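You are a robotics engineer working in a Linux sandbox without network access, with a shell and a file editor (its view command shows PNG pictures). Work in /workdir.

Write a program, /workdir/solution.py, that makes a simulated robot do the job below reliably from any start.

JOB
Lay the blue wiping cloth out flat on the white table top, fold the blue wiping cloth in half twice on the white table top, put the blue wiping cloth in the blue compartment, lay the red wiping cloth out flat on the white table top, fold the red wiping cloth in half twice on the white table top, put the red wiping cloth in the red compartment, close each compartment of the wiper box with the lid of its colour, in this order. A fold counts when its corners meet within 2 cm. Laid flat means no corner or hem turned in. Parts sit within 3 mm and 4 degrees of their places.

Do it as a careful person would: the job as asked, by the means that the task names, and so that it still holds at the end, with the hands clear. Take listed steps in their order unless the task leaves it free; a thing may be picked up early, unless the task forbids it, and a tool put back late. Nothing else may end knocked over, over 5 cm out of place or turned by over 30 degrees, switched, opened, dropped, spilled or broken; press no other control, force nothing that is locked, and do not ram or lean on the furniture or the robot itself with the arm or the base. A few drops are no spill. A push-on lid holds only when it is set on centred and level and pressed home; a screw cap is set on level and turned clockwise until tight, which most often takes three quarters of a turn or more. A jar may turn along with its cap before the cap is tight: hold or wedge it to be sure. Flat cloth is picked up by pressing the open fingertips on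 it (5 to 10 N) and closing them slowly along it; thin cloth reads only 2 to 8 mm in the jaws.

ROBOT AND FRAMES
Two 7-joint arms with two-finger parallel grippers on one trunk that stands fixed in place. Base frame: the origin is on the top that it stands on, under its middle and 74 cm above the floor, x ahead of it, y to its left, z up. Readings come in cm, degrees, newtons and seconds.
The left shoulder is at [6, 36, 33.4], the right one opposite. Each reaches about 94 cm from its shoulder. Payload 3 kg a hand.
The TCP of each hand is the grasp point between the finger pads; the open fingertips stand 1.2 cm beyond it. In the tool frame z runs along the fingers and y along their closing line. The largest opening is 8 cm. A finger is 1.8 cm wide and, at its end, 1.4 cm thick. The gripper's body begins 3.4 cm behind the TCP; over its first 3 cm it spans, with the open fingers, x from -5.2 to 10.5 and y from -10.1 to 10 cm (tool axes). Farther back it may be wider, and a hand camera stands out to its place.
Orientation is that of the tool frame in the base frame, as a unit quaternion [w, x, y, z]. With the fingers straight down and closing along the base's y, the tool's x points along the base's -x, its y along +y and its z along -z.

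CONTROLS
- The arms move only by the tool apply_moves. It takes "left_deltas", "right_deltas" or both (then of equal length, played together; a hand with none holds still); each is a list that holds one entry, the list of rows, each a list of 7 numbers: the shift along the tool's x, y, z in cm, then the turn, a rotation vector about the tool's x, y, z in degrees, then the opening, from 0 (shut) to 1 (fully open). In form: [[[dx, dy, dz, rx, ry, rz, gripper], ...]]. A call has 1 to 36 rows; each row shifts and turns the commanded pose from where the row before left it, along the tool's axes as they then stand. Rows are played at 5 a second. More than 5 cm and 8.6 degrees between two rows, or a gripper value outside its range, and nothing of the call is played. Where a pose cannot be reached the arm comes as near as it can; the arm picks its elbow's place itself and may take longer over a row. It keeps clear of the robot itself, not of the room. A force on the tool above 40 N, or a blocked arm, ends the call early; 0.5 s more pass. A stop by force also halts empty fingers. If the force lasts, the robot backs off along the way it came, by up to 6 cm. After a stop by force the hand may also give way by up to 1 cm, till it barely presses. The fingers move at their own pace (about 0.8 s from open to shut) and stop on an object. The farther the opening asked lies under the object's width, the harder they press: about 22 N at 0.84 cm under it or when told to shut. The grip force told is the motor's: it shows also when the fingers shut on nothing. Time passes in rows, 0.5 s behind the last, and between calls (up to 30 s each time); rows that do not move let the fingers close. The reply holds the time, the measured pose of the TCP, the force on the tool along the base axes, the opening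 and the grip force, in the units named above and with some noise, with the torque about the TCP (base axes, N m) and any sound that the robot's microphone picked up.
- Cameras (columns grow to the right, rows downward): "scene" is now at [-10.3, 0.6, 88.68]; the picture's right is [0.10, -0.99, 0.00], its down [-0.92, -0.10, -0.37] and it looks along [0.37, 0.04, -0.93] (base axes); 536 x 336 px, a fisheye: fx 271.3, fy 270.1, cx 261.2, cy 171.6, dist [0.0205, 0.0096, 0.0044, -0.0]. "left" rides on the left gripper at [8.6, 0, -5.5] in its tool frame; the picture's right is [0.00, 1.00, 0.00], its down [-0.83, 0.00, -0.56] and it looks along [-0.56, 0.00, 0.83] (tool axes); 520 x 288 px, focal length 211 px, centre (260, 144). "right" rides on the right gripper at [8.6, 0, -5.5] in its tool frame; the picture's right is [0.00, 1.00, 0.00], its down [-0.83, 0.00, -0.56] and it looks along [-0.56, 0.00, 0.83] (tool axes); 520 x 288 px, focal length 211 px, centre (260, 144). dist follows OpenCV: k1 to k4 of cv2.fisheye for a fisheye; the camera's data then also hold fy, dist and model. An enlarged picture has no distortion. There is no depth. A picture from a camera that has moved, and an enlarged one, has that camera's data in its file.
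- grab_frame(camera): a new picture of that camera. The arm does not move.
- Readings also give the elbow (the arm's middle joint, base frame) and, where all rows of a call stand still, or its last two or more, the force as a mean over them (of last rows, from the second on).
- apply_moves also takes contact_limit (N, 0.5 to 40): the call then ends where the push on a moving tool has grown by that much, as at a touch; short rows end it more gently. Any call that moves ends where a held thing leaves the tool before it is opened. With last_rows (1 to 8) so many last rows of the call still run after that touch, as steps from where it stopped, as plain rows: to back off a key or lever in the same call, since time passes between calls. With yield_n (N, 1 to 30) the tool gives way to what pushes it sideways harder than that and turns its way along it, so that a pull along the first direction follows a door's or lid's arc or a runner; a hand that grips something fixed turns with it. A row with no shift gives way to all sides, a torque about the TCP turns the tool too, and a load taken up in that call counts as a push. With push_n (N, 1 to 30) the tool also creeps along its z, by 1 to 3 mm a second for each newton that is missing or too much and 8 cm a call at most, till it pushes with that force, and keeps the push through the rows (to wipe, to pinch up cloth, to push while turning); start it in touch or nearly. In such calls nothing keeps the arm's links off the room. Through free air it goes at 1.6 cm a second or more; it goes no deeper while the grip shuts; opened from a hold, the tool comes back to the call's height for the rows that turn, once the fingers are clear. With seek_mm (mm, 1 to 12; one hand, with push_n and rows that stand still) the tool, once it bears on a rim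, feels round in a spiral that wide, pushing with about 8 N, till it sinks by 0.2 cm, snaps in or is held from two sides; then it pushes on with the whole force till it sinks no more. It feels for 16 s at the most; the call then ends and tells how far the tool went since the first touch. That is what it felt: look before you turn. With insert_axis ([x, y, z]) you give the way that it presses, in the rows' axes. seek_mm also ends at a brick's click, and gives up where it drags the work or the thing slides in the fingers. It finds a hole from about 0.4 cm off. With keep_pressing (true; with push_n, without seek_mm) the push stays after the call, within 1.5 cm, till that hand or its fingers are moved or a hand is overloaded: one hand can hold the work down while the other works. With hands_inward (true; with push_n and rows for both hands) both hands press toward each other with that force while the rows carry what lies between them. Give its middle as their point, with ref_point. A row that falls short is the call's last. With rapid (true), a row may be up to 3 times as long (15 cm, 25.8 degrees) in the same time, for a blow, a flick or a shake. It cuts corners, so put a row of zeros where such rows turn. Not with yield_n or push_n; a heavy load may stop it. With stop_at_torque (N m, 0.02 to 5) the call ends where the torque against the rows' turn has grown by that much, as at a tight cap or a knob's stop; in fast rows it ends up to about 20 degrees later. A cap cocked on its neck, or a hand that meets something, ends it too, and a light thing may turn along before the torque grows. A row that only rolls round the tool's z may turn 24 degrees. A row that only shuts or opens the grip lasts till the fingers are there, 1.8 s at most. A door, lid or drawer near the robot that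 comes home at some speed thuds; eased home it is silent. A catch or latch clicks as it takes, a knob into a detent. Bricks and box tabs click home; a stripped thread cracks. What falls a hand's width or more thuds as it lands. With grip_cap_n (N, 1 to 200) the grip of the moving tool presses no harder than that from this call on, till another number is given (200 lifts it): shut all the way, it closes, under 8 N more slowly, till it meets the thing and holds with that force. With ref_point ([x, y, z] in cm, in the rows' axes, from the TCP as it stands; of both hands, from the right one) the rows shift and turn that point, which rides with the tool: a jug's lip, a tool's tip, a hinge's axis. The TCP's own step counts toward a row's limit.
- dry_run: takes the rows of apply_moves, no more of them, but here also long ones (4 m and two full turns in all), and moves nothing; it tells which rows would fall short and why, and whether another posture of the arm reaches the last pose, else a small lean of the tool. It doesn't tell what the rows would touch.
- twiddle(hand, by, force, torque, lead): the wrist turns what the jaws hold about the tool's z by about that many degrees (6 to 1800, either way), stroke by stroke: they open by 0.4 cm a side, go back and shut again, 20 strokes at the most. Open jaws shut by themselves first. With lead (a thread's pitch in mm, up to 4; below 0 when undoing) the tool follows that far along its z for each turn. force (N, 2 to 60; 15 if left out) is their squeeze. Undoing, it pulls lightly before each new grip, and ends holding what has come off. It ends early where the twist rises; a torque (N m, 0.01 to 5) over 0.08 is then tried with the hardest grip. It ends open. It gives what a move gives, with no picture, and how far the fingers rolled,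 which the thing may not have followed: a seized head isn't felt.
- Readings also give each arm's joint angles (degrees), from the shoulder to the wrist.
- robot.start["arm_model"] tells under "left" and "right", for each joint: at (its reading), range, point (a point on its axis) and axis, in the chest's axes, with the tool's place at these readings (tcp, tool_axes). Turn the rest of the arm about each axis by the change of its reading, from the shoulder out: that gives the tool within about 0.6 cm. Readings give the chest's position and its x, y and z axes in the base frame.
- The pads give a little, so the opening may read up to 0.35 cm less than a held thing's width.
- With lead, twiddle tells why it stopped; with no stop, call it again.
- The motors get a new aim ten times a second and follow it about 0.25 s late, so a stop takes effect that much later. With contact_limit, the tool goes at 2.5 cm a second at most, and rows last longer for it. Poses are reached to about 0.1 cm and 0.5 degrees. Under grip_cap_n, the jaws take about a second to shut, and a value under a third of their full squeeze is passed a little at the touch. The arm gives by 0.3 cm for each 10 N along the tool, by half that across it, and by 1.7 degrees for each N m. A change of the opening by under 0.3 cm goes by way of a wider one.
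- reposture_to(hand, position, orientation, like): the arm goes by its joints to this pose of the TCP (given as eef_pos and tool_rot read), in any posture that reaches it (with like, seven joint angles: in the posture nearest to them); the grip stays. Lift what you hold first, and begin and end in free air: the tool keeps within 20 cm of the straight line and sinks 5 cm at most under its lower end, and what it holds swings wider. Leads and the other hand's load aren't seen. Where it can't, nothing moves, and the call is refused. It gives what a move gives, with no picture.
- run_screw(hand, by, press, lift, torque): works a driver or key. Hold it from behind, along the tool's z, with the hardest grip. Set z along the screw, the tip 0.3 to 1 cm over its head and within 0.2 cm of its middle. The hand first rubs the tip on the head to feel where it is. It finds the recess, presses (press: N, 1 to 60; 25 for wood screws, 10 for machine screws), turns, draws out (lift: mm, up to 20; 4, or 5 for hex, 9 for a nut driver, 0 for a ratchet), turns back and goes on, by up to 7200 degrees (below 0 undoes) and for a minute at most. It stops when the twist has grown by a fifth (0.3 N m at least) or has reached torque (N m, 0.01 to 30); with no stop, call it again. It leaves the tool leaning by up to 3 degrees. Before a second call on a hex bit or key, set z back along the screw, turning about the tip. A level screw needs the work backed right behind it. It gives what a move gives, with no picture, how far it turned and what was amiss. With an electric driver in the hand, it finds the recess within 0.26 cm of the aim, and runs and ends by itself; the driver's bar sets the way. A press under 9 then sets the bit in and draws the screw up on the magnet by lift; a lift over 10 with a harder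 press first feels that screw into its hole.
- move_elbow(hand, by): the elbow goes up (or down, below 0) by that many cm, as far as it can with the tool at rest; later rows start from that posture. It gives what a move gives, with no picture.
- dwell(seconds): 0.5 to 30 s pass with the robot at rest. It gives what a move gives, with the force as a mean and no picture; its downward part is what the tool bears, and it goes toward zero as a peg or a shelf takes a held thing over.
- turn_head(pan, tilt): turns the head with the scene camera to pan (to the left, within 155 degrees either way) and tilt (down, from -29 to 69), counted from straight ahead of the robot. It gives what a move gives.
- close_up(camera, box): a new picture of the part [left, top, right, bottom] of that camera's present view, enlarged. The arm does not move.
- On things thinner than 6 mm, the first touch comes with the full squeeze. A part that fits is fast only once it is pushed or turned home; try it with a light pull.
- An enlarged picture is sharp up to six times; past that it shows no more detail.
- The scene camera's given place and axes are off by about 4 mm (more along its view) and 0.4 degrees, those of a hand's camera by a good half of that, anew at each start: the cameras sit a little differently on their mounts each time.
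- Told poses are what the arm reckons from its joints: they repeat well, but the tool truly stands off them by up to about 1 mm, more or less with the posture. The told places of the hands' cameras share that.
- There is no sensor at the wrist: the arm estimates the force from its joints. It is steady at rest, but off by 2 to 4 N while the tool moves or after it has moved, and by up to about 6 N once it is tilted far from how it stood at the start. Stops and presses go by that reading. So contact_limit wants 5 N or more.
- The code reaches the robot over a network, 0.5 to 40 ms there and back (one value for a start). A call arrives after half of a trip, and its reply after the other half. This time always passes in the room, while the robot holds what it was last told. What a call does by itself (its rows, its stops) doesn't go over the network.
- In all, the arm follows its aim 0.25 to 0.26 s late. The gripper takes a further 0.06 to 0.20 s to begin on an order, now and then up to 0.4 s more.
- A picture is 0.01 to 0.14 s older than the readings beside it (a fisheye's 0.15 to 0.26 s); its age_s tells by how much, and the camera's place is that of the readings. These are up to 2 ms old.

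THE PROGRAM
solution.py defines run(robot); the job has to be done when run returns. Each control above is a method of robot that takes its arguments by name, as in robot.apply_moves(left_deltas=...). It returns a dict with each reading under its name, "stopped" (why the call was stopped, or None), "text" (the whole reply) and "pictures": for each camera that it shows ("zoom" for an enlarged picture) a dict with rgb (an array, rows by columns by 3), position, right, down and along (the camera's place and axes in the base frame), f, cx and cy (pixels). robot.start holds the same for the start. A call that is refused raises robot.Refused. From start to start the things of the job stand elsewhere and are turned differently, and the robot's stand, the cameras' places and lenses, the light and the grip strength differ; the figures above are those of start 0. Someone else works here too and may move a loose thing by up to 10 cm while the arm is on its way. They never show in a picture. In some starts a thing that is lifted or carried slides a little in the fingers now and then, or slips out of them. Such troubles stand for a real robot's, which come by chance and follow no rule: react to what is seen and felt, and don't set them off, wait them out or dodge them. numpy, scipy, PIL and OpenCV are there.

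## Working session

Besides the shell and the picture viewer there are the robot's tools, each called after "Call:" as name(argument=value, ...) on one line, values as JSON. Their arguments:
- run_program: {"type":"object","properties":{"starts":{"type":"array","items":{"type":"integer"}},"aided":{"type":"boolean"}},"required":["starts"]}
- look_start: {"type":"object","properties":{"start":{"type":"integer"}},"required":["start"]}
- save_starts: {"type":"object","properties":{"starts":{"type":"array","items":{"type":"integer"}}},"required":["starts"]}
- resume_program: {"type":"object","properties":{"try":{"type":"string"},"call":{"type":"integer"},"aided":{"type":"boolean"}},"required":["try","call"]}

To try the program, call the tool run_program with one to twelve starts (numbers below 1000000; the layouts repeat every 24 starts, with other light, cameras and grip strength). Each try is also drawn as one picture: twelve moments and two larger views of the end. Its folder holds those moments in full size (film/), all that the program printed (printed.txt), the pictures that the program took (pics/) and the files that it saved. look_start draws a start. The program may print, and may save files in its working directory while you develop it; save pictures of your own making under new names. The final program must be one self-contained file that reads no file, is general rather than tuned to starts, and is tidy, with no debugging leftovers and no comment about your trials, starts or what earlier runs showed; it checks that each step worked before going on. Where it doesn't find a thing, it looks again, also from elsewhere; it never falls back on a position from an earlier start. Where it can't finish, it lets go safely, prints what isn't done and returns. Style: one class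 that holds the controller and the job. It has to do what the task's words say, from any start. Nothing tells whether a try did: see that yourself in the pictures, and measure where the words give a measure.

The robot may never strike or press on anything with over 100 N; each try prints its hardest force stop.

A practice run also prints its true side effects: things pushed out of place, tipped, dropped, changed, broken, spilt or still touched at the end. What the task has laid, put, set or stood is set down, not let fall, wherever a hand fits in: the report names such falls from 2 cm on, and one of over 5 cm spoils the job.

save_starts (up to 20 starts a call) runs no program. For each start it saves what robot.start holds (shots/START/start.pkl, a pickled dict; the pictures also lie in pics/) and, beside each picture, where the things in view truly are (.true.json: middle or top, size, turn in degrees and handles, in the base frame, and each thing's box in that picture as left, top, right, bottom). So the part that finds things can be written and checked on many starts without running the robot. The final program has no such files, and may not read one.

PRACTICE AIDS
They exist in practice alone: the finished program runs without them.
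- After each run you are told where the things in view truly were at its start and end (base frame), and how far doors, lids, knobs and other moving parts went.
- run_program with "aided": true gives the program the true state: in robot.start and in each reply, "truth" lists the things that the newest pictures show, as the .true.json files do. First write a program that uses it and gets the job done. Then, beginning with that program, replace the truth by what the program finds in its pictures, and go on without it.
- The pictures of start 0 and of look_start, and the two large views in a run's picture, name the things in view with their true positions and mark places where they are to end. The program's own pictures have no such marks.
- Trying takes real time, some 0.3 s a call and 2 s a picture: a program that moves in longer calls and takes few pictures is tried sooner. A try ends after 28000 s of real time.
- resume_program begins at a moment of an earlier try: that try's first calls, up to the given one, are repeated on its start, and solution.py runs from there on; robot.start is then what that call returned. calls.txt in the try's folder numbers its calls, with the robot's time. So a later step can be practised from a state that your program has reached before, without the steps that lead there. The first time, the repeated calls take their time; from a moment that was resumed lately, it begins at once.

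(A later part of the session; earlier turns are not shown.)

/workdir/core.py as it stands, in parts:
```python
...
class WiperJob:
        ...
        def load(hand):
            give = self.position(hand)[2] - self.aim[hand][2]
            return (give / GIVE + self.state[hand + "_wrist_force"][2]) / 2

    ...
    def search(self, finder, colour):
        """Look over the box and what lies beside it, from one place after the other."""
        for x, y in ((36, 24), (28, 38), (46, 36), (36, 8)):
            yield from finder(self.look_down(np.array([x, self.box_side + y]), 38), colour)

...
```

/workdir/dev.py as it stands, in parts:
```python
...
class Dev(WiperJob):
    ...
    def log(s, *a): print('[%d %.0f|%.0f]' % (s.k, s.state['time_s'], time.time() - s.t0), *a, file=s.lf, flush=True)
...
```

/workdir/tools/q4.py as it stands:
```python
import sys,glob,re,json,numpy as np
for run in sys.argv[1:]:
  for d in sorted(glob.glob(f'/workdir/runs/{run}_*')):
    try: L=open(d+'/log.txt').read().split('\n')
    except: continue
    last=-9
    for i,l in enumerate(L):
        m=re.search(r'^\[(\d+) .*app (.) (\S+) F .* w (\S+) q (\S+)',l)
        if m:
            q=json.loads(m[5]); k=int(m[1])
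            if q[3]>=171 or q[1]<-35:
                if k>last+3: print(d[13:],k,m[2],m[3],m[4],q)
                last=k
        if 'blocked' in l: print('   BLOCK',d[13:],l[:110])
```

Call:
run_program(starts=[5052,5053,5054,5055,5056,5057,5058,5059,5060,5061,5062,5063], aided=true)

```text
start 5052: the program ran to its end; ended at 692 s after 351 calls; force stops 4, the hardest at 40 N; side effects: none; picture: runs/100_start5052/film.png
truly, at the start (base frame, cm): blue wiping cloth middle [49.9, -23.0, 2.0], its own corners [[47.9, -23.5, 0.1], [48.6, -11.1, 0.1], [47.4, -26.8, 3.6], [58.3, -29.5, 0.1]], 25% lying open; white table top top [19.5, 11.0, 0.0], turned 90.0 degrees; blue compartment top [48.3, 39.0, 0.4], turned 90.0 degrees; red wiping cloth middle [21.9, -19.0, 1.4], its own corners [[25.6, -29.7, 0.1], [24.2, -20.0, 0.1], [24.7, -5.1, 0.1], [11.4, -25.3, 0.1]], 34% lying open; red compartment top [28.7, 39.0, 0.4], turned 90.0 degrees; blue lid middle [17.4, 62.9, 1.8], turned 95.0 degrees; red lid middle [45.9, 62.6, 1.8], turned -177.0 degrees
truly, at the end (base frame, cm): white table top top [19.5, 11.0, 0.0], turned 90.0 degrees; red wiping cloth middle [28.4, 39.1, 0.9], its own corners [[21.7, 31.7, 0.5], [21.3, 32.7, 1.7], [21.6, 31.7, 1.3], [21.8, 31.9, 0.7]], 26% lying open; blue lid middle [48.4, 38.9, 6.1], turned 90.0 degrees; red lid middle [28.8, 38.9, 6.1], turned 90.0 degrees; wiper box middle [38.5, 39.0, 2.5], turned 90.0 degrees

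start 5053: the program ran to its end; ended at 1141 s after 543 calls; force stops 1, the hardest at 40 N; side effects: none; picture: runs/100_start5053/film.png
truly, at the start (base frame, cm): blue wiping cloth middle [47.7, -24.1, 1.7], its own corners [[47.6, -23.2, 0.1], [46.0, -10.6, 0.1], [43.1, -27.4, 3.8], [55.3, -31.1, 0.1]], 30% lying open; white table top top [19.5, 11.0, 0.0], turned 90.0 degrees; blue compartment top [48.3, 39.0, 0.4], turned 90.0 degrees; red wiping cloth middle [20.7, -20.1, 1.5], its own corners [[23.1, -30.2, 0.1], [23.3, -20.9, 0.1], [26.1, -8.3, 0.4], [10.8, -25.2, 0.1]], 31% lying open; red compartment top [28.7, 39.0, 0.4], turned 90.0 degrees; blue lid middle [21.9, 66.2, 1.8], turned 110.0 degrees; red lid middle [47.4, 64.4, 1.8], turned 88.0 degrees
truly, at the end (base frame, cm): white table top top [19.5, 11.0, 0.0], turned 90.0 degrees; red wiping cloth middle [28.4, 38.8, 0.8], its own corners [[21.5, 31.4, 0.5], [21.8, 32.4, 1.4], [21.7, 31.1, 1.1], [21.9, 31.3, 0.6]], 26% lying open; blue lid middle [48.3, 39.0, 6.1], turned 90.0 degrees; red lid middle [28.8, 39.0, 6.1], turned 90.0 degrees; wiper box middle [38.5, 39.0, 2.5], turned 90.0 degrees

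start 5054: the program ran to its end; ended at 703 s after 345 calls; force stops 1, the hardest at 40 N; side effects: none; picture: runs/100_start5054/film.png
truly, at the start (base frame, cm): blue wiping cloth middle [50.4, -18.5, 2.0], its own corners [[49.4, -19.1, 0.1], [43.7, -11.6, 4.1], [47.4, -22.1, 4.9], [60.1, -23.0, 0.1]], 24% lying open; white table top top [19.5, 11.0, 0.0], turned 90.0 degrees; blue compartment top [48.3, 39.0, 0.4], turned 90.0 degrees; red wiping cloth middle [25.6, -22.5, 1.6], its own corners [[23.4, -32.6, 0.1], [27.4, -24.5, 0.1], [35.1, -12.6, 0.4], [16.7, -25.0, 0.1]], 27% lying open; red compartment top [28.7, 39.0, 0.4], turned 90.0 degrees; blue lid middle [22.4, 63.8, 1.8], turned 88.0 degrees; red lid middle [49.8, 63.8, 1.8], turned 89.0 degrees; wiper box middle [38.5, 39.0, 2.5], turned 90.0 degrees
truly, at the end (base frame, cm): white table top top [19.5, 11.0, 0.0], turned 90.0 degrees; red wiping cloth middle [28.6, 38.9, 0.8], its own corners [[22.1, 31.1, 1.2], [21.9, 32.2, 1.6], [22.3, 31.3, 0.5], [22.2, 31.3, 0.7]], 26% lying open; blue lid middle [48.4, 39.0, 6.1], turned 90.0 degrees; red lid middle [28.8, 39.1, 6.1], turned 90.0 degrees; wiper box middle [38.5, 39.0, 2.5], turned 90.0 degrees

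start 5055: the program ran to its end; ended at 816 s after 400 calls; force stops 1, the hardest at 40 N; side effects: none; picture: runs/100_start5055/film.png
truly, at the start (base frame, cm): blue wiping cloth middle [50.5, -25.9, 1.8], its own corners [[49.8, -25.8, 0.8], [48.8, -14.8, 0.1], [46.7, -29.0, 4.4], [59.2, -32.4, 0.1]], 27% lying open; white table top top [19.5, 11.0, 0.0], turned 90.0 degrees; blue compartment top [48.3, 39.0, 0.4], turned 90.0 degrees; red wiping cloth middle [25.0, -18.3, 1.7], its own corners [[29.1, -29.1, 0.1], [27.4, -19.0, 0.1], [30.4, -5.9, 0.3], [13.1, -22.2, 0.1]], 30% lying open; red compartment top [28.7, 39.0, 0.4], turned 90.0 degrees; blue lid middle [25.4, 62.7, 1.8], turned 0.0 degrees; red lid middle [48.9, 63.8, 1.8], turned 97.0 degrees; wiper box middle [38.5, 39.0, 2.5], turned 90.0 degrees
truly, at the end (base frame, cm): white table top top [19.5, 11.0, 0.0], turned 90.0 degrees; red wiping cloth middle [28.2, 38.3, 0.8], its own corners [[21.4, 31.3, 0.5], [21.6, 31.4, 1.0], [21.2, 30.9, 0.6], [21.8, 31.1, 0.6]], 26% lying open; blue lid middle [48.4, 38.9, 6.1], turned -90.0 degrees; red lid middle [28.7, 38.9, 6.1], turned 90.0 degrees; wiper box middle [38.5, 39.0, 2.5], turned 90.0 degrees

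start 5056: the program ran to its end; ended at 684 s after 346 calls; force stops 3, the hardest at 40 N; side effects: none; picture: runs/100_start5056/film.png
truly, at the start (base frame, cm): blue wiping cloth middle [48.5, -25.9, 1.8], its own corners [[47.6, -27.8, 0.1], [44.1, -15.1, 0.1], [46.3, -31.5, 1.8], [55.8, -33.2, 0.1]], 26% lying open; white table top top [19.5, 11.0, 0.0], turned 90.0 degrees; blue compartment top [48.3, 39.0, 0.4], turned 90.0 degrees; red wiping cloth middle [25.9, -16.7, 1.5], its own corners [[24.9, -26.0, 0.1], [28.0, -18.2, 0.1], [34.8, -6.1, 0.8], [15.2, -19.2, 0.1]], 31% lying open; red compartment top [28.7, 39.0, 0.4], turned 90.0 degrees; blue lid middle [18.9, 64.5, 1.8], turned 89.0 degrees; red lid middle [43.0, 61.5, 1.8], turned 85.0 degrees
truly, at the end (base frame, cm): white table top top [19.5, 11.0, 0.0], turned 90.0 degrees; red wiping cloth middle [28.4, 38.1, 0.9], its own corners [[21.7, 30.9, 1.5], [21.6, 30.8, 1.3], [22.0, 31.0, 0.7], [22.0, 31.1, 0.5]], 25% lying open; blue lid middle [48.3, 39.0, 6.1], turned 90.0 degrees; red lid middle [28.7, 38.9, 6.1], turned 90.0 degrees; wiper box middle [38.5, 39.0, 2.5], turned 90.0 degrees

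start 5057: the program ran to its end; ended at 680 s after 345 calls; force stops 5, the hardest at 40 N; side effects: none; picture: runs/100_start5057/film.png
truly, at the start (base frame, cm): blue wiping cloth middle [46.6, -15.6, 1.8], its own corners [[46.0, -15.1, 0.1], [43.8, -6.3, 4.0], [46.2, -19.3, 0.4], [55.6, -21.7, 0.1]], 25% lying open; white table top top [19.5, 11.0, 0.0], turned 90.0 degrees; blue compartment top [48.3, 39.0, 0.4], turned 90.0 degrees; red wiping cloth middle [18.0, -19.9, 1.4], its own corners [[19.1, -30.3, 0.1], [21.9, -21.3, 0.1], [24.2, -7.1, 0.1], [5.4, -20.5, 0.1]], 35% lying open; red compartment top [28.7, 39.0, 0.4], turned 90.0 degrees; blue lid middle [25.1, 63.9, 1.8], turned 89.0 degrees; red lid middle [48.6, 61.1, 1.8], turned 90.0 degrees; wiper box middle [38.5, 39.0, 2.5], turned 90.0 degrees
truly, at the end (base frame, cm): white table top top [19.5, 11.0, 0.0], turned 90.0 degrees; red wiping cloth middle [28.2, 39.0, 0.8], its own corners [[20.7, 32.2, 0.5], [20.9, 32.1, 0.7], [20.8, 31.8, 0.8], [21.7, 32.5, 1.1]], 26% lying open; blue lid middle [48.4, 39.0, 6.1], turned 90.0 degrees; red lid middle [28.8, 38.9, 6.1], turned 90.0 degrees; wiper box middle [38.5, 39.0, 2.5], turned 90.0 degrees

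start 5058: the program ran to its end; ended at 1151 s after 571 calls; force stops 5, the hardest at 45 N; side effects: none; picture: runs/100_start5058/film.png
truly, at the start (base frame, cm): blue wiping cloth middle [50.0, -21.9, 1.8], its own corners [[48.2, -23.4, 0.1], [42.3, -17.9, 3.0], [46.3, -26.2, 4.1], [59.8, -25.7, 0.1]], 23% lying open; white table top top [19.5, 6.0, 0.0], turned 90.0 degrees; blue compartment top [48.3, 34.0, 0.4], turned 90.0 degrees; red wiping cloth middle [27.4, -21.9, 1.5], its own corners [[26.3, -31.5, 0.1], [30.1, -24.1, 0.1], [35.2, -10.4, 0.1], [16.8, -22.9, 0.3]], 31% lying open; red compartment top [28.7, 34.0, 0.4], turned 90.0 degrees; blue lid middle [21.3, 57.2, 1.8], turned 71.0 degrees; red lid middle [48.8, 57.0, 1.8], turned 89.0 degrees; folded blue t-shirt middle [37.5, 104.2, 2.9], turned 91.0 degrees; folded blue t-shirt middle [37.9, 105.2, 0.9], turned 89.0 degrees
truly, at the end (base frame, cm): blue wiping cloth middle [48.0, 32.9, 0.8], its own corners [[41.6, 25.7, 1.8], [41.2, 25.9, 0.5], [41.3, 25.5, 0.6], [41.3, 25.6, 0.8]], 25% lying open; white table top top [19.5, 6.0, 0.0], turned 90.0 degrees; blue compartment top [48.3, 34.0, 0.4], turned 90.0 degrees; red wiping cloth middle [27.2, -5.7, 1.2], its own corners [[20.9, -6.3, 0.1], [27.6, 7.7, 0.1], [25.2, 9.0, 1.8], [21.8, -8.6, 0.1]], 27% lying open; red compartment top [28.7, 34.0, 0.4], turned 90.0 degrees; blue lid middle [21.3, 57.2, 1.8], turned 71.0 degrees; red lid middle [48.8, 57.0, 1.8], turned 89.0 degrees; wiper box middle [38.5, 34.0, 2.5], turned 90.0 degrees

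start 5059: the program ran to its end; ended at 644 s after 320 calls; force stops 0; side effects: none; picture: runs/100_start5059/film.png
truly, at the start (base frame, cm): blue wiping cloth middle [48.2, -29.1, 1.9], its own corners [[46.6, -31.7, 0.1], [41.9, -24.1, 3.0], [44.3, -33.8, 3.4], [55.3, -35.3, 0.1]], 22% lying open; white table top top [19.5, 11.0, 0.0], turned 90.0 degrees; blue compartment top [48.3, 39.0, 0.4], turned 90.0 degrees; red wiping cloth middle [23.2, -23.4, 1.4], its own corners [[20.8, -34.8, 0.1], [25.2, -25.6, 0.1], [33.2, -14.4, 0.1], [11.6, -23.1, 0.1]], 33% lying open; red compartment top [28.7, 39.0, 0.4], turned 90.0 degrees; blue lid middle [18.1, 62.4, 1.8], turned 21.0 degrees; red lid middle [45.5, 63.0, 1.8], turned 95.0 degrees
truly, at the end (base frame, cm): white table top top [19.5, 11.0, 0.0], turned 90.0 degrees; red wiping cloth middle [28.5, 37.8, 0.9], its own corners [[22.0, 30.3, 1.9], [21.9, 30.0, 0.9], [21.7, 30.8, 0.8], [21.6, 30.9, 0.5]], 25% lying open; blue lid middle [48.4, 39.0, 6.1], turned -90.0 degrees; red lid middle [28.7, 39.0, 6.1], turned 90.0 degrees; wiper box middle [38.5, 39.0, 2.5], turned 90.0 degrees

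start 5060: the program ran to its end; ended at 1153 s after 533 calls; force stops 0; side effects: wiper red is still touched; picture: runs/100_start5060/film.png
truly, at the start (base frame, cm): blue wiping cloth middle [48.6, -24.5, 1.9], its own corners [[46.3, -26.5, 0.1], [47.1, -14.0, 0.1], [46.5, -29.6, 3.6], [55.9, -31.4, 0.1]], 24% lying open; white table top top [19.5, 11.0, 0.0], turned 90.0 degrees; blue compartment top [48.3, 39.0, 0.4], turned 90.0 degrees; red wiping cloth middle [21.6, -19.4, 1.5], its own corners [[20.7, -28.6, 0.1], [24.6, -20.9, 0.1], [30.0, -7.3, 1.7], [10.3, -22.0, 0.2]], 31% lying open; red compartment top [28.7, 39.0, 0.4], turned 90.0 degrees; blue lid middle [22.6, 61.0, 1.8], turned 98.0 degrees; red lid middle [46.4, 63.3, 1.8], turned 90.0 degrees; wiper box middle [38.5, 39.0, 2.5], turned 90.0 degrees
truly, at the end (base frame, cm): blue wiping cloth middle [48.2, 38.9, 0.8], its own corners [[41.2, 32.0, 0.5], [41.3, 31.7, 0.6], [41.3, 31.7, 0.8], [41.5, 31.8, 1.0]], 26% lying open; white table top top [19.5, 11.0, 0.0], turned 90.0 degrees; blue compartment top [48.3, 39.0, 0.4], turned 90.0 degrees; red wiping cloth middle [47.0, -17.0, 1.0], its own corners [[42.4, -17.4, 3.5], [48.2, -4.8, 2.6], [47.9, -5.6, 0.1], [49.1, -16.9, 0.3]], 26% lying open; red compartment top [28.7, 39.0, 0.4], turned 90.0 degrees

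start 5061: the program ran to its end; ended at 700 s after 346 calls; force stops 0; side effects: none; picture: runs/100_start5061/film.png
truly, at the start (base frame, cm): blue wiping cloth middle [48.2, -20.1, 1.7], its own corners [[45.9, -23.1, 0.1], [44.4, -8.0, 0.1], [43.6, -23.4, 4.8], [56.4, -27.0, 0.1]], 28% lying open; white table top top [19.5, 11.0, 0.0], turned 90.0 degrees; blue compartment top [48.3, 39.0, 0.4], turned 90.0 degrees; red wiping cloth middle [26.5, -19.0, 1.6], its own corners [[25.1, -28.3, 0.1], [28.5, -20.7, 0.1], [35.6, -11.6, 1.8], [16.9, -21.3, 0.4]], 25% lying open; red compartment top [28.7, 39.0, 0.4], turned 90.0 degrees; blue lid middle [18.6, 60.3, 1.8], turned -177.0 degrees; red lid middle [47.9, 62.3, 1.8], turned 180.0 degrees
truly, at the end (base frame, cm): white table top top [19.5, 11.0, 0.0], turned 90.0 degrees; red wiping cloth middle [28.4, 39.0, 1.0], its own corners [[21.5, 31.7, 0.6], [21.4, 32.7, 1.5], [21.5, 32.4, 2.2], [21.8, 31.9, 0.5]], 25% lying open; blue lid middle [48.3, 39.0, 6.1], turned 90.0 degrees; red lid middle [28.7, 39.0, 6.1], turned 90.0 degrees; wiper box middle [38.5, 39.0, 2.5], turned 90.0 degrees

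start 5062: the program ran to its end; ended at 856 s after 405 calls; force stops 0; side effects: none; picture: runs/100_start5062/film.png
truly, at the start (base frame, cm): blue wiping cloth middle [48.5, -16.1, 2.2], its own corners [[46.5, -19.5, 0.1], [43.4, -10.6, 2.3], [47.2, -21.2, 3.5], [54.1, -25.8, 0.1]], 22% lying open; white table top top [19.5, 11.0, 0.0], turned 90.0 degrees; blue compartment top [48.3, 39.0, 0.4], turned 90.0 degrees; red wiping cloth middle [24.6, -24.1, 1.8], its own corners [[22.0, -35.3, 0.1], [23.7, -24.5, 0.1], [33.3, -12.6, 0.1], [13.7, -22.8, 0.2]], 33% lying open; red compartment top [28.7, 39.0, 0.4], turned 90.0 degrees; blue lid middle [17.0, 62.0, 1.8], turned -8.0 degrees; red lid middle [42.8, 62.0, 1.8], turned 96.0 degrees
truly, at the end (base frame, cm): white table top top [19.5, 11.0, 0.0], turned 90.0 degrees; red wiping cloth middle [28.4, 38.0, 0.8], its own corners [[22.0, 30.6, 1.7], [21.8, 30.2, 1.0], [22.4, 30.6, 0.7], [22.3, 30.7, 0.5]], 26% lying open; blue lid middle [48.4, 38.9, 6.1], turned -90.0 degrees; red lid middle [28.6, 39.1, 6.1], turned 90.0 degrees; wiper box middle [38.5, 39.0, 2.5], turned 90.0 degrees

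start 5063: the program ran to its end; ended at 1151 s after 550 calls; force stops 17, the hardest at 40 N; side effects: none; picture: runs/100_start5063/film.png
truly, at the start (base frame, cm): blue wiping cloth middle [49.4, -27.1, 1.6], its own corners [[48.4, -27.1, 0.1], [41.2, -21.5, 2.7], [49.1, -31.0, 1.8], [59.8, -29.7, 0.1]], 28% lying open; white table top top [19.5, 11.0, 0.0], turned 90.0 degrees; blue compartment top [48.3, 39.0, 0.4], turned 90.0 degrees; red wiping cloth middle [21.3, -19.3, 1.4], its own corners [[23.8, -28.1, 0.1], [25.4, -20.0, 0.1], [26.5, -5.7, 0.7], [11.4, -17.9, 0.1]], 35% lying open; red compartment top [28.7, 39.0, 0.4], turned 90.0 degrees; blue lid middle [22.3, 62.6, 1.8], turned -103.0 degrees; red lid middle [45.6, 61.1, 1.8], turned 93.0 degrees
truly, at the end (base frame, cm): blue wiping cloth middle [48.1, 38.8, 0.8], its own corners [[41.6, 31.4, 0.5], [41.7, 31.4, 0.9], [41.4, 31.3, 1.0], [41.7, 31.8, 1.6]], 26% lying open; white table top top [19.5, 11.0, 0.0], turned 90.0 degrees; blue compartment top [48.3, 39.0, 0.4], turned 90.0 degrees; red wiping cloth middle [34.8, -3.0, 0.6], its own corners [[23.9, -14.0, 0.1], [47.8, -12.2, 1.6], [26.1, -9.0, 0.8], [25.0, 9.1, 2.1]], 52% lying open; red compartment top [28.7, 39.0, 0.4], turned 90.0 degrees; red lid middle [45.6, 61.1, 1.8], turned 93.0 degrees; wiper box middle [38.5, 39.0, 2.5], turned 90.0 degrees
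```

```bash
cd /workdir; python3 tools/sm.py 100; python3 tools/ps.py 100 | sed 's/ flat.*|x/ |x/; s/^ *box/box/'; python3 tools/q4.py 100 | grep -v "l \[28\.[0-9]*,4"
```

```text
5052: 25 r 29 l 03:P1.9/7.9(30.9) r clr 04:P1.8/7.9(31.3) H 58 H 06:F1.1 cor0.5(0.1) fold1 H 48 ST(0.2) fold2 [.27,.27] 08:P0.9/0.2(0.7) PADT(0.7) 23 PADT(0.7) BOXT(0.6)@316 22 r 21 l 33 r 40 l 49 !force216 !force218 !force219 Hx 49 !force233 H 19:F1.2 cor0.4(0.2) fold1 H 48 ST(0.3) fold2 [.27,.27] 21:P1.2/0.6(1.4) PADT(1.4) 24 PADT(1.4) BOXT(1.6)@628 lid !force327 blueOK@657 lid !force345 redOK@686 blueOK@689
5053: 30 r 36 lx l 29 r clr 29 !force68 H 66 H 61 H 07:F0.9 cor0.6(0.7) fold1 H 49 ST(1.0) fold2 [.26,.34] 09:P0.6/1.3(2.4) PADF(2.4) r 22 25 r 29 37 H 85 H 90 H 87 H 89 H 90 r 41 l 53 H 91 H 23:F0.6 cor0.4(0.2) fold1 H 50 ST(0.6) fold2 [.26,.29] 25:P0.7/0.8(1.6) PADT(1.6) 25 PADT(1.6) BOXT(1.2)@838 21 rx r 35 l 54 H 33:F0.8 cor0.1(0.1) fold1 H 50 ST(0.5) fold2 [.26,.27] 35:P0.8/1.3(1.6) PADT(1.6) 25 PADT(1.6) BOXT(1.4)@1078 lid !force519 blueOK@1107 lid !force537 redOK@1135 blueOK@1137
5054: 21 r 28 l 67 r clr 67 H 05:F1.2 cor2.5(1.5) H 06:F0.8 cor0.6(0.1) fold1 H 48 ST(0.4) fold2 [.26,.26] 08:P0.7/0.8(1.1) PADT(1.1) 25 PADT(1.1) BOXT(1.0)@326 26 r 22 l 53 H 16:F10.2 H 17:F2.6 H 18:F1.6 st 19:F1.0 cor0.5(0.1) fold1 !force248 H 48 ST(0.5) fold2 [.26,.27] 21:P1.1/1.2(1.0) PADT(1.0) 25 PADT(1.1) BOXT(1.5)@641 lid !force321 blueOK@670 lid !force339 redOK@697 blueOK@699
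5055: 26 r 26 l 32 r clr 33 H 43 H 52 H 46 !force109 r 35 l 48 H 10:F1.1 cor0.7(0.4) fold1 H 48 ST(1.6) fold2 [.25,.32] 12:P0.7/1.1(1.2) PADT(1.2) 25 PADT(1.2) BOXT(1.3)@445 17 r 23 l 40 H 63 H 21:F1.1 cor1.8(1.8) H 22:F1.0 cor0.6(0.1) fold1 H 49 ST(0.6) fold2 [.29,.29] 24:P0.8/0.9(1.2) PADT(1.2) 25 PADT(1.1) BOXT(0.8)@752 lid !force376 blueOK@783 lid !force394 redOK@810 blueOK@813
5056: 25 r 39 l 43 r clr 53 !force61 !force63 !force64 H 05:F1.3 cor0.7(0.1) fold1 H 47 ST(0.8) fold2 [.24,.28] 07:P0.8/0.3(0.9) PADT(0.9) 24 PADT(0.9) BOXT(1.1)@300 18 r 30 32 H 86 H 16:F2.5 H 17:F1.6 st 18:F1.3 cor0.4(0.1) fold1 H 48 ST(0.5) fold2 [.28,.24] 20:P0.7/0.7(1.0) PADT(1.0) 24 PADT(0.9) BOXT(1.1)@599 lid lid !force322 blueOK@651 lid !force340 redOK@678 blueOK@680
5057: 24 r 25 l 03:P0.9/7.5(25.4) r clr 04:P0.9/7.5(25.4) H 63 !force75 !force76 !force77 !force78 H 06:F2.2 st 07:F1.8 H 08:F1.2 cor0.9(0.4) fold1 H 48 ST(0.6) fold2 [.27,.27] 10:P1.1/0.6(1.2) PADT(1.2) 24 PADT(1.2) BOXT(0.8)@361 17 r 19 l 33 !left212 !force213 H 58 H 19:F1.2 cor0.4(0.2) fold1 H 47 ST(0.6) fold2 [.24,.24] 21:P1.3/0.8(1.9) PADT(1.9) 24 PADT(2.0) BOXT(1.2)@619 lid !force321 blueOK@647 lid !force339 redOK@674 blueOK@676
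5058: 23 r 36 l 68 !left45 r clr 04:F15.3 H 05:F1.0 cor0.5(0.1) fold1 H 49 ST(0.8) fold2 [.27,.27] 07:P0.4/0.2(1.4) PADT(1.4) 25 PADT(1.4) BOXT(1.4)@279 24 r 21 l 20 r 47 l 40 H 79 H 18:F1.1 cor0.5(0.1) fold1 H 50 ST(1.7) fold2 [.26,.27] 20:P0.9/0.8(1.7) PADT(1.7) 25 PADT(1.7) !reach282 25 PADT(1.7) !reach296 25 PADT(1.7) !reach308 !reach309 25 r 34 38 H 46 !force349 H 44 r 24 l 37 r 38 l 37 !left423 H 37:F1.3 cor1.2(1.2) fold1 H 49 ST(1.6) fold2 [.27,.29] 39:P0.4/0.8(1.2) PADT(1.2) 25 PADT(1.2) !reach491 !reach492 25 PADT(1.2) !reach505 25 PADT(1.2) !reach517 !reach518 25 r 30 l 26 !force551 !force552 !force553 !force554 r 29 l
5059: 20 r 35 lx l 57 r clr 58 H 05:F0.9 cor0.5(0.1) fold1 H 49 ST(0.3) fold2 [.26,.3] 07:P0.9/0.7(1.0) PADT(1.0) 24 PADT(1.0) BOXT(1.0)@280 24 r 33 l 34 r 55 59 H 70 H 18:F0.9 cor0.4(0.1) fold1 H 49 ST(0.8) fold2 [.26,.26] 20:P0.5/0.3(1.4) PADT(1.4) 24 PADT(1.4) BOXT(1.6)@577 lid !force295 blueOK@609 lid !force313 redOK@636 blueOK@639
5060: 23 r 36 l 43 r clr 44 H 83 H 82 H 07:F2.2 st 08:F1.7 cor2.1(1.8) H 09:F0.9 cor1.4(1.1) fold1 H 49 ST(0.8) fold2 [.26,.26] 11:P1.0/0.7(1.0) PADT(1.0) 24 PADT(1.0) BOXT(0.6)@437 20 r 30 l 36 H 66 H 70 H 70 H 75 H 23:F1.6 st 24:F0.9 cor0.2(0.1) fold1 H 49 ST(1.1) fold2 [.26,.29] 26:P0.8/0.8(2.5) PADF(2.5) r 15 20 r 25 l 46 H 77 H 33:F4.2 H 34:F1.6 st 35:F1.1 cor0.7(0.5) fold1 H 47 ST(2.0) fold2 [.26,.34] 37:P0.7/0.5(2.8) PADF(2.8) r 26 lx
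5061: 27 r 37 l 39 r clr 40 H 05:F9.3 H 06:F1.0 cor0.4(0.2) fold1 H 47 ST(0.7) fold2 [.26,.29] 08:P1.0/0.5(0.9) PADT(0.9) 24 PADT(0.9) BOXT(1.0)@306 21 !left159 r 27 l 35 r 24 l 51 H 18:F1.5 st 19:F1.4 cor0.4(0.1) fold1 H 47 ST(1.2) fold2 [.29,.26] 21:P0.9/0.6(1.8) PADT(1.8) 24 PADT(1.8) BOXT(1.8)@630 lid !force322 blueOK@662 lid !force340 redOK@693 blueOK@695
5062: 20 r 37 lx l 38 r clr 39 H 83 !reach76 Hx 83 !reach80 Hx 83 !reach84 Hx 83 r 38 41 r 22 l 62 H 13:F2.1 st 14:F1.4 cor0.4(0.3) fold1 H 49 ST(0.9) fold2 [.27,.27] 16:P1.3/1.0(1.2) PADT(1.2) 24 PADT(1.2) BOXT(1.6)@487 17 r 12 16 r 29 l 38 H 63 H 27:F1.1 cor0.3(0.1) fold1 H 48 ST(1.0) fold2 [.25,.27] 29:P0.9/0.9(1.6) PADT(1.6) 24 PADT(1.4) BOXT(1.2)@790 lid !force381 blueOK@822 lid !force399 redOK@850 blueOK@852
5063: 26 r 38 l 42 r clr 42 !force59 !force61 !force63 !force64 !force65 !force66 H 44 !left84 !force86 H 45 !force100 !force102 !force103 !force104 !force105 H 44 r 36 38 r 34 !left149 lx l 40 H 82 H 13:F1.5 st 14:F1.3 cor0.6(0.1) fold1 H 47 ST(0.7) fold2 [.27,.29] 16:P1.2/0.6(2.0) PADT(2.0) 23 PADT(2.0) BOXT(1.2)@554 18 r 20 l 36 H 24:F6.6 H !reach328 !reach329 25:F2.1 st 26:F1.4 cor0.9(0.7) fold1 H 47 ST(1.2) fold2 [.27,.29] 28:P1.1/0.8(1.7) PADF(1.7) r 18 22 r 20 26 rx r 8 20 r 34 l 30 r 43 l 44 H 50 !force518 H 50 !force540 !force541 !force542 !force543 H

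5052 |x  0.3  0.0  0.1 y  0.4  0.3  0.1 z  0.6  0.5  0.3 T [6.9,7.3,7.2,7.2,96.3,2.4,-2.2,1.1] 0.7
box 42.1 30.9    |x -0.1 -0.2 -0.4 y  0.3  0.3  0.0 z  0.6  0.4  0.3 T 0.0 0.6
5052 |x  0.5 -0.3  0.2 y  0.0 -0.3  0.0 z  1.4  0.9  0.3 T [6.9,7.3,7.7,7.2,94.3,1.3,-2.9,1.4] 1.4
box 21.7 31.7    |x  1.0  0.0  0.2 y  0.4  0.1 -0.1 z  1.3  0.9  0.3 T 0.0 1.6
5053 |x -0.3 -1.2  0.9 y -0.4 -0.5  0.3 z  2.0  1.1  0.3 F [6.8,7.5,8.1,7.3,91.4,0.7,-2.6,2.2] 2.4
5053 |x  0.7 -0.2  0.1 y  0.8  0.3  0.1 z  1.4  0.5  0.4 T [7.0,7.3,7.7,7.3,94.3,-0.7,-3.1,1.5] 1.6
box 40.9 31.6    |x -0.3 -0.7 -0.4 y -0.1  0.0 -0.2 z  1.4  0.7  0.2 T 0.0 1.2
5053 |x  1.2  0.3  0.5 y  0.2  0.1 -0.1 z  1.1  0.6  0.3 T [6.6,7.4,7.9,7.3,93.3,-1.2,-3.1,1.3] 1.6
box 21.5 31.4    |x  1.0 -0.3 -0.1 y -0.3 -0.2 -0.4 z  1.0  0.7  0.2 T 0.0 1.4
5054 |x  0.6  0.0  0.2 y  0.1  0.2 -0.1 z  1.0  0.7  0.3 T [7.0,7.5,7.4,7.1,93.7,-0.7,-3.3,0.9] 1.1
box 39.8 31.7    |x -0.4 -0.5 -0.2 y -0.5  0.0 -0.3 z  0.9  0.7  0.2 T 0.0 1.0
5054 |x  0.3 -0.5  0.0 y -0.1 -0.1  0.0 z  1.1  0.7  0.3 T [6.7,7.3,7.7,7.5,92.6,0.3,-3.5,1.3] 1.0
box 22.3 31.3    |x  0.9 -0.2  0.0 y  0.4  0.2  0.1 z  1.2  0.8  0.3 T 0.0 1.5
5055 |x  0.0 -1.0  0.2 y  0.1 -0.2 -0.1 z  1.2  1.0  0.8 T [6.8,7.5,8.0,7.4,90.7,-3.4,-2.9,1.7] 1.2
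box 41.2 32.1    |x -0.1 -0.9 -0.1 y -0.4 -0.6 -0.5 z  1.4  1.1  0.8 T 0.0 1.3
5055 |x  0.9 -0.1  0.2 y  0.6  0.4 -0.1 z  0.6  0.2  0.3 T [7.2,7.3,7.5,7.4,95.1,0.1,-3.6,1.1] 1.2
box 21.4 31.3    |x  0.2 -0.4 -0.2 y -0.2  0.2 -0.4 z  0.6  0.2  0.2 T 0.0 0.8
5056 |x  0.0  0.1 -0.3 y -0.3 -0.4  0.1 z  0.9  0.5  0.2 T [7.4,7.3,7.3,7.6,94.6,-2.3,-3.0,1.1] 0.9
box 42.0 31.0    |x -0.4 -0.4 -0.4 y -0.6 -0.5  0.0 z  0.9  0.5  0.2 T 0.0 1.1
5056 |x -0.2 -0.1 -0.3 y  0.3  0.5  0.2 z  1.0  0.9  0.3 T [7.2,7.6,7.2,7.1,92.9,0.7,-3.4,1.0] 1.0
box 22.0 31.1    |x -0.2 -0.3 -0.1 y  0.3  0.4  0.0 z  1.1  0.9  0.3 T 0.0 1.1
5057 |x  0.5 -0.1  0.3 y  0.4  0.3  0.0 z  1.1  0.9  0.3 T [6.9,7.3,7.2,7.7,94.7,1.8,-3.2,1.6] 1.2
box 40.4 32.7    |x -0.3 -0.5 -0.1 y -0.2  0.3 -0.2 z  0.8  0.7  0.2 T 0.0 0.8
5057 |x  1.6  0.7  0.5 y  0.6  0.5  0.0 z  0.9  0.3  0.3 T [6.4,7.4,7.9,7.4,94.9,-0.1,-3.3,1.7] 1.9
box 20.7 32.2    |x  0.3 -0.4 -0.1 y -1.0 -0.1 -0.2 z  0.7  0.4  0.3 T 0.0 1.2
5058 |x -0.2 -0.3 -0.2 y  0.0  0.2  0.1 z  1.5  0.4  0.3 T [7.1,7.4,7.2,7.3,96.0,-1.0,-2.5,1.1] 1.4
box 41.2 25.9    |x -0.2 -0.3 -0.4 y -0.4 -0.1 -0.1 z  1.4  0.4  0.2 T 0.0 1.4
5058 |x  0.3 -0.1  0.4 y  0.1  0.2  0.0 z  1.8  1.0  0.7 T [6.9,7.3,7.6,7.7,92.7,1.5,-2.9,1.8] 1.7
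5058 |x -0.3  0.1 -0.2 y  0.6  0.4  0.1 z  1.1  0.3  0.3 T [7.2,7.4,7.3,7.5,95.8,-1.1,-3.0,1.5] 1.2
5059 |x  0.6  0.1  0.1 y  0.0 -0.1  0.0 z  0.9  0.4  0.3 T [6.8,7.3,7.5,7.2,95.9,-0.5,-3.1,0.9] 1.0
box 41.7 31.6    |x -0.3 -0.7 -0.4 y -0.6 -0.5 -0.3 z  0.9  0.3  0.2 T 0.0 1.0
5059 |x -0.3 -0.6  0.1 y  0.0 -0.1  0.1 z  1.5  0.5  0.4 T [7.1,7.3,7.3,7.2,95.3,4.6,-2.5,1.0] 1.4
box 21.6 30.9    |x -0.6 -0.9 -0.1 y -0.4 -0.3 -0.1 z  1.5  0.5  0.4 T 0.0 1.6
5060 |x  0.7  0.2  0.2 y  0.3  0.2  0.3 z  0.7  0.4  0.2 T [6.8,7.3,7.6,7.2,96.3,-1.1,-3.0,1.1] 1.0
box 41.2 32.0    |x -0.2 -0.3 -0.3 y -0.3 -0.1 -0.1 z  0.6  0.4  0.2 T 0.0 0.6
5060 |x  1.5  0.6  0.4 y  0.5  0.3 -0.5 z  2.0  1.1  0.9 F [6.9,7.4,7.4,7.4,94.0,-2.0,-2.8,2.1] 2.5
5060 |x  0.1 -1.4 -0.6 y -0.9 -1.0 -0.3 z  2.7  0.8  0.7 F [7.2,7.7,7.3,7.2,94.5,-0.8,-2.0,2.3] 2.8
5061 |x  0.0  0.0 -0.2 y -0.7 -0.8 -0.1 z  0.7  0.5  0.3 T [7.2,7.3,7.4,7.5,93.3,2.7,-3.0,1.1] 0.9
box 41.5 30.6    |x -0.3 -0.4 -0.2 y -0.7 -0.8  0.0 z  0.8  0.4  0.3 T 0.0 1.0
5061 |x  0.3  0.5 -0.3 y -0.6 -0.6 -0.1 z  1.8  1.4  0.2 T [6.9,7.3,7.3,7.7,95.0,-1.0,-2.9,1.7] 1.8
box 21.8 31.9    |x  0.5  0.8 -0.2 y  0.3  0.4  0.3 z  1.8  1.1  0.2 T 0.0 1.8
5062 |x  0.9  0.0  0.4 y -0.4 -0.4  0.1 z  0.7  0.4  0.4 T [6.6,7.3,7.8,7.2,94.0,1.3,-3.2,1.4] 1.2
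box 39.8 31.7    |x  0.5 -0.6 -0.2 y -1.4 -0.6 -0.1 z  0.7  0.4  0.4 T 0.0 1.6
5062 |x  0.2 -0.1  0.0 y  0.7  0.6  0.0 z  1.5  0.5  0.3 T [7.1,7.3,7.4,7.5,94.4,-2.8,-2.9,1.5] 1.6
box 22.3 30.7    |x -0.1 -0.5 -0.1 y  0.3  0.5 -0.1 z  1.3  0.6  0.3 T 0.0 1.2
5063 |x  1.3  0.6  0.3 y  0.4  0.3 -0.1 z  1.5  0.6  0.5 T [6.5,7.3,7.8,7.3,94.4,-0.1,-3.1,1.6] 2.0
box 41.6 31.4    |x  0.4 -0.1  0.0 y -0.1  0.2 -0.1 z  1.2  0.6  0.5 T 0.0 1.2
5063 |x  1.3  0.5  0.6 y  0.1  0.5  0.1 z  1.3  0.7  0.3 F [6.6,7.3,7.7,7.3,94.5,-0.7,-3.2,2.2] 1.7
/100_start5057 81 r [66.05,-10.01,30.42] 0.2 [136, -42, -102, 107, -44, 54, -39]
/100_start5058 36 r [26.05,-18.84,2.57] 3.22 [2, 13, 26, 172, -23, 4, -22]
/100_start5058 186 r [25.56,-18.66,2.39] 3.24 [-3, 14, 29, 171, -30, 5, -36]
/100_start5059 208 l [66.0,9.12,30.4] 0.23 [135, -51, -96, 106, -53, 58, -36]
/100_start5060 293 r [65.88,-8.27,30.61] 0.24 [136, -54, -94, 106, -56, 60, -34]
/100_start5062 44 r [28.89,-18.77,2.5] 3.17 [41, 14, -12, 171, -30, -6, -16]
/100_start5063 326 r [31.07,-12.66,2.37] 0.25 [137, -46, -125, 155, -83, 23, -5]
```

```bash
cd /workdir && show(){ awk -v a=$2 -v b=$3 '{k=substr($1,2)+0; if(k>=a&&k<=b)print}' runs/100_start$1/log.txt | cut -c1-175; }; show 5062 75 76; echo; show 5063 318 329 | grep -v "shift\|^\[32[345]"; echo; show 5058 280 282; python3 - <<'E'
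import json,glob,collections
c=collections.defaultdict(list)
for d in sorted(glob.glob('/workdir/shots/*'),key=lambda d:int(d.split('/')[-1])):
    T={}
    for f in glob.glob(d+'/pics/*.true.json'):
        t=json.load(open(f)); t=t if isinstance(t,list) else t.get('things',t)
        for x in t: T[x['name']]=x
    c[str([T.get(n,{}).get('top') for n in ('white table top','blue compartment')])].append(d.split('/')[-1])
for k,v in c.items(): print(k,' '.join(v))
E
grep -h ">> seat" runs/09[149]*/log.txt runs/08*/log.txt runs/100*/log.txt | grep -o "wiper box \[[^]]*\]" | sort | uniq -c | sort -rn | head -5; grep -l "wiper box \[38.5,34.0" runs/*/log.txt
```

```text
[75 163|421] >> see v05 area 695 [16, 7] open 0.85 top 2.1 pair 26.7 all 40.4 [[23.0,14.0,0.1],[25.3,-12.6,1.1],[54.8,-10.9,0.1],[52.2,13.7,0.9]]
[76 167|425] app r [50.44,12.35,10.01] F [1.0,0.0,1.0] w 4.03 q [22,42,28,97,-18,51,-124]
[76 167|425] app l [37.43,19.14,11.76] F [0.0,-2.0,-1.0] w 3.94 q [-2,-4,32,162,9,26,-2]
[76 167|425] >> ! left hand out of reach, approached as far as the arm can: row 16 (row 16: the arm would meet the other arm; short by 0.5 cm and 1.0 degrees)
[76 167|425] >> pinch False r [50,12,180] w4.03 l [26,12,-0] w3.94

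[320 655|1773] app r [28.91,-10.28,2.2] F [-1.0,1.0,1.0] w 4.05 q [66,21,-28,156,-75,-4,120]
[320 655|1773] app l [52.38,-13.39,2.2] F [-0.0,2.0,2.0] w 4.0 q [22,57,29,84,-21,54,-128]
[321 656|1776] app r [28.86,-10.31,1.49] F [-1.0,0.0,2.0] w 4.03 q [74,25,-35,156,-70,-9,116]
[321 656|1776] app l [52.31,-13.41,1.56] F [0.0,2.0,5.0] w 4.0 q [22,58,29,84,-21,53,-128]
[322 657|1777] app r [28.87,-10.32,1.45] F [-0.0,-1.0,6.0] w 4.03 q [77,26,-37,156,-70,-10,117]
[322 657|1777] app l [52.37,-13.43,1.56] F [-1.0,4.0,8.0] w 4.0 q [22,58,29,84,-21,53,-128]
[326 672|1817] app r [31.07,-12.66,2.37] F [1.0,-0.0,-0.0] w 0.25 q [137,-46,-125,155,-83,23,-5]
[326 672|1817] app l [31.05,10.59,2.36] F [0.0,3.0,1.0] w 0.23 q [-5,24,36,161,-14,-0,-43]
[327 673|1821] app r [25.13,-12.65,2.07] F [-1.0,0.0,2.0] w 3.15 q [139,-46,-126,160,-87,22,1]
[327 673|1821] app l [24.99,10.55,2.17] F [2.0,2.0,4.0] w 3.22 q [-5,25,40,167,-12,-3,-40]
[328 674|1823] app r [25.57,-12.65,4.56] F [-1.0,-1.0,2.0] w 3.17 q [132,-42,-119,162,-78,23,-5]
[328 674|1823] app l [25.99,10.45,7.3] F [-0.0,1.0,1.0] w 3.22 q [-38,19,73,169,-14,9,-38]
[328 674|1823] >> ! right hand out of reach, approached as far as the arm can: row 2 (row 2: the arm would meet the robot's body; short by 2.7 cm and 0.0 degrees)
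[329 675|1824] app r [25.54,-12.68,4.55] F [-0.0,-1.0,2.0] w 3.17 q [132,-42,-119,163,-78,23,-5]
[329 675|1824] app l [26.04,10.5,8.63] F [-0.0,1.0,1.0] w 3.22 q [-49,20,84,169,-14,12,-37]
[329 675|1824] >> ! right hand out of reach, approached as far as the arm can: row 1 (row 1: the arm would meet the robot's body; short by 2.7 cm and 0.0 degrees)

[280 567|1494] >> seat [28.68,34.01,-0.19,18.4] wiper box [38.5,34.0,2.5] yaw 90.0 tilt 0
[281 572|1500] app l [63.06,6.34,10.0] F [-2.0,-4.0,-0.0] w 7.77 q [31,78,-13,26,11,119,-72]
[282 573|1500] app l [63.09,6.39,10.06] F [-4.0,-3.0,1.0] w 7.77 q [31,78,-13,26,11,119,-72]
[282 573|1500] >> ! left hand out of reach, approached as far as the arm can: row 1 (row 1: the arm is stretched; short by 1.4 cm and 0.0 degrees)
[[19.5, 11.0, 0.0], [48.3, 39.0, 0.4]] 0 1 2 3 4 5 6 7 8 9 10 11 12 13 14 15 16 17 19 20 21 22 23
[[19.5, 6.0, 0.0], [48.3, 34.0, 0.4]] 18
    449 wiper box [38.5,39.0,2.5]
     16 wiper box [38.5,34.0,2.5]
runs/026_start18/log.txt
runs/029_start18/log.txt
runs/030_start18/log.txt
runs/040_start18/log.txt
runs/051_start1002/log.txt
runs/068_start1002/log.txt
runs/091_start3018/log.txt
runs/100_start5058/log.txt
```

```bash
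cd /workdir && cat > tools/ps3.py <<'E'
import sys,glob,re,json,numpy as np
def C(l): m=re.search(r'all \S+ (\[\[.*\]\])',l); return np.array(json.loads(m[1])) if m else None
D=lambda c: np.linalg.norm(c[:,None]-c,axis=2).max()
rec=[]
for run in sys.argv[1:]:
  for d in sorted(glob.glob(f'/workdir/runs/{run}_*')):
    n=1
    for l in open(d+'/log.txt'):
        if '>> edge' in l: te=float(l.split()[4])
        if '>> see' in l: last=C(l)
        if '>> fold1' in l:
            c=last-last.mean(0); o=[np.argmax(c[:,:2]@w) for w in ((-1,-1),(1,-1),(1,1),(-1,1))]; flat=last[o,2]
        if '>> strip' in l: st=C(l)[o]; n=0; cs=[]; held=[]; sv=json.loads(l.split()[5])
        if '>> corner' in l: cs.append((np.array(json.loads(l.split()[4].replace('inf','99'))),C(l)[o]))
        if '>> held' in l: held.append((float(l.split()[5]),C(l)[o],pl))
        if 'app l' in l: pl=np.array(json.loads(l.split()[4]))
        if '>> pad' in l:
            e=json.loads(l.split()[5])
            if n==0: rec.append(dict(d=d[-4:],flat=flat,st=st,pad=C(l)[o],cs=cs,held=held,te=te,e=[],g=[],sv=sv))
            n=1; rec[-1]['e'].append(e); rec[-1]['g'].append(D(C(l)))
        if '>> inbox' in l: rec[-1]['box']=C(l)[o]
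rec=[r for r in rec if isinstance(r['e'][0],list)]
y=np.array([r['pad'][0,0]-r['pad'][3,0] for r in rec])
X={'jut_meas':[r['cs'][0][0][1,0]-r['te'] for r in rec],'jut_true0':[r['st'][0,0]-r['te'] for r in rec],'jut_true1':[r['st'][1,0]-r['te'] for r in rec],'jut_scene':[r['sv'][3] for r in rec],
 'end_err':[r['cs'][1][0][0,0]-r['cs'][1][1][3,0] for r in rec],'end_move':[r['pad'][3,0]-r['cs'][1][1][3,0] for r in rec],'held_x':[r['held'][-1][1][0,0]-r['held'][-1][2][0] for r in rec],
 'release':[r['pad'][0,0]-r['held'][-1][1][0,0] for r in rec],'flat0':[r['flat'][0] for r in rec],'flat3':[r['flat'][3] for r in rec],'w':[r['held'][0][0] for r in rec],'angle':[r['sv'][2] for r in rec],'x23':[r['pad'][2,0]-r['pad'][3,0] for r in rec],'spine':[r['e'][0][0] for r in rec],'tcp':[r['held'][-1][2][0]-r['cs'][1][0][0,0] for r in rec]}
print(len(y),y.mean().round(2),y.std().round(2))
for k,v in X.items(): print(k,np.mean(v).round(2),np.std(v).round(2),'r',np.corrcoef(v,y)[0,1].round(2),'slope',np.polyfit(v,y,1)[0].round(2))
for r in sorted(rec,key=lambda r:-r['g'][0])[:22]: print(r['d'],r['flat'][:2],'true',np.round(r['g'][:2],2),'box',round(D(r['box']),2) if 'box' in r else '-','est',[(e[0],e[-1]) for e in r['e'][:2]])
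A=np.array([(e[0],e[-1],g) for r in rec for e,g in zip(r['e'][:2],r['g'])]); M=np.c_[np.ones(len(A)),A[:,1],np.maximum(0,6.9-A[:,0])]
b=np.linalg.lstsq(M,A[:,2],rcond=None)[0]; print(b,(A[:,2]-M@b).std(),(A[:,2]-A[:,1]).std())
E
python3 tools/ps3.py 099 100
```

```text
52 0.5 0.49
jut_meas 1.55 0.26 r 0.16 slope 0.3
jut_true0 1.6 0.29 r -0.57 slope -0.97
jut_true1 1.73 0.34 r -0.03 slope -0.05
jut_scene 1.98 0.22 r 0.04 slope 0.1
end_err 0.34 0.39 r 0.8 slope 1.01
end_move -0.18 0.21 r -0.05 slope -0.11
held_x -0.23 0.16 r 0.48 slope 1.46
release -1.84 0.24 r 0.35 slope 0.7
flat0 0.66 0.43 r -0.0 slope -0.01
flat3 0.72 0.47 r -0.08 slope -0.08
w 0.28 0.02 r -0.15 slope -3.6
angle 0.66 0.64 r -0.05 slope -0.04
x23 0.15 0.3 r 0.55 slope 0.91
spine 6.85 0.24 r -0.7 slope -1.42
tcp 2.05 0.12 r 0.1 slope 0.41
5060 [1.  0.5] true [2.75] box - est [(7.2, 2.3)]
5060 [1.3 0.1] true [2.47] box - est [(6.9, 2.1)]
5053 [0.9 0.7] true [2.39] box - est [(6.8, 2.2)]
5047 [1.3 0.7] true [2.13 2.13] box 1.76 est [(6.5, 1.8), (6.5, 1.7)]
5046 [1.3 0.1] true [1.95 1.99] box 1.94 est [(6.5, 1.6), (6.6, 1.6)]
5063 [0.7 0.1] true [1.95 1.95] box 1.17 est [(6.5, 1.6), (6.5, 1.6)]
5042 [1.1 0.6] true [1.92 1.92] box 1.22 est [(6.8, 1.7), (6.7, 1.7)]
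5057 [0.1 0.2] true [1.89 2.  ] box 1.2 est [(6.4, 1.7), (6.4, 1.7)]
5048 [1.  0.1] true [1.85 1.83] box 1.51 est [(6.9, 1.7), (6.8, 1.7)]
5061 [1.1 0.1] true [1.83 1.8 ] box 1.8 est [(6.9, 1.7), (7.0, 1.8)]
5049 [0.9 0.8] true [1.82 1.85] box 1.88 est [(6.7, 1.7), (6.6, 1.6)]
5050 [0.6 0.1] true [1.75 1.75] box 2.06 est [(6.7, 1.6), (6.8, 1.6)]
5058 [1.4 0.1] true [1.73 1.73] box - est [(6.9, 1.8), (6.9, 1.8)]
5047 [0.9 0.1] true [1.71] box - est [(6.9, 2.0)]
5063 [0.7 0.7] true [1.71] box - est [(6.6, 2.2)]
5053 [0.8 0.2] true [1.6  1.65] box 1.24 est [(7.0, 1.5), (7.0, 1.5)]
5046 [1.  0.1] true [1.58 1.63] box 1.42 est [(6.6, 1.5), (6.5, 1.5)]
5062 [1.3 0.1] true [1.58 1.45] box 1.24 est [(7.1, 1.5), (7.1, 1.3)]
5053 [0.7 0.1] true [1.57 1.57] box 1.38 est [(6.6, 1.3), (6.6, 1.3)]
5041 [1.1 0.1] true [1.54 1.5 ] box 1.36 est [(6.7, 1.5), (6.7, 1.7)]
5043 [0.9 0.1] true [1.53 1.58] box 1.14 est [(6.6, 1.3), (6.5, 1.3)]
5048 [0.7 0.1] true [1.48 1.58] box 0.9 est [(6.4, 1.1), (6.3, 1.2)]
[-0.03476966  0.98155678  0.4217536 ] 0.2526774787018763 0.2616208898105843
```

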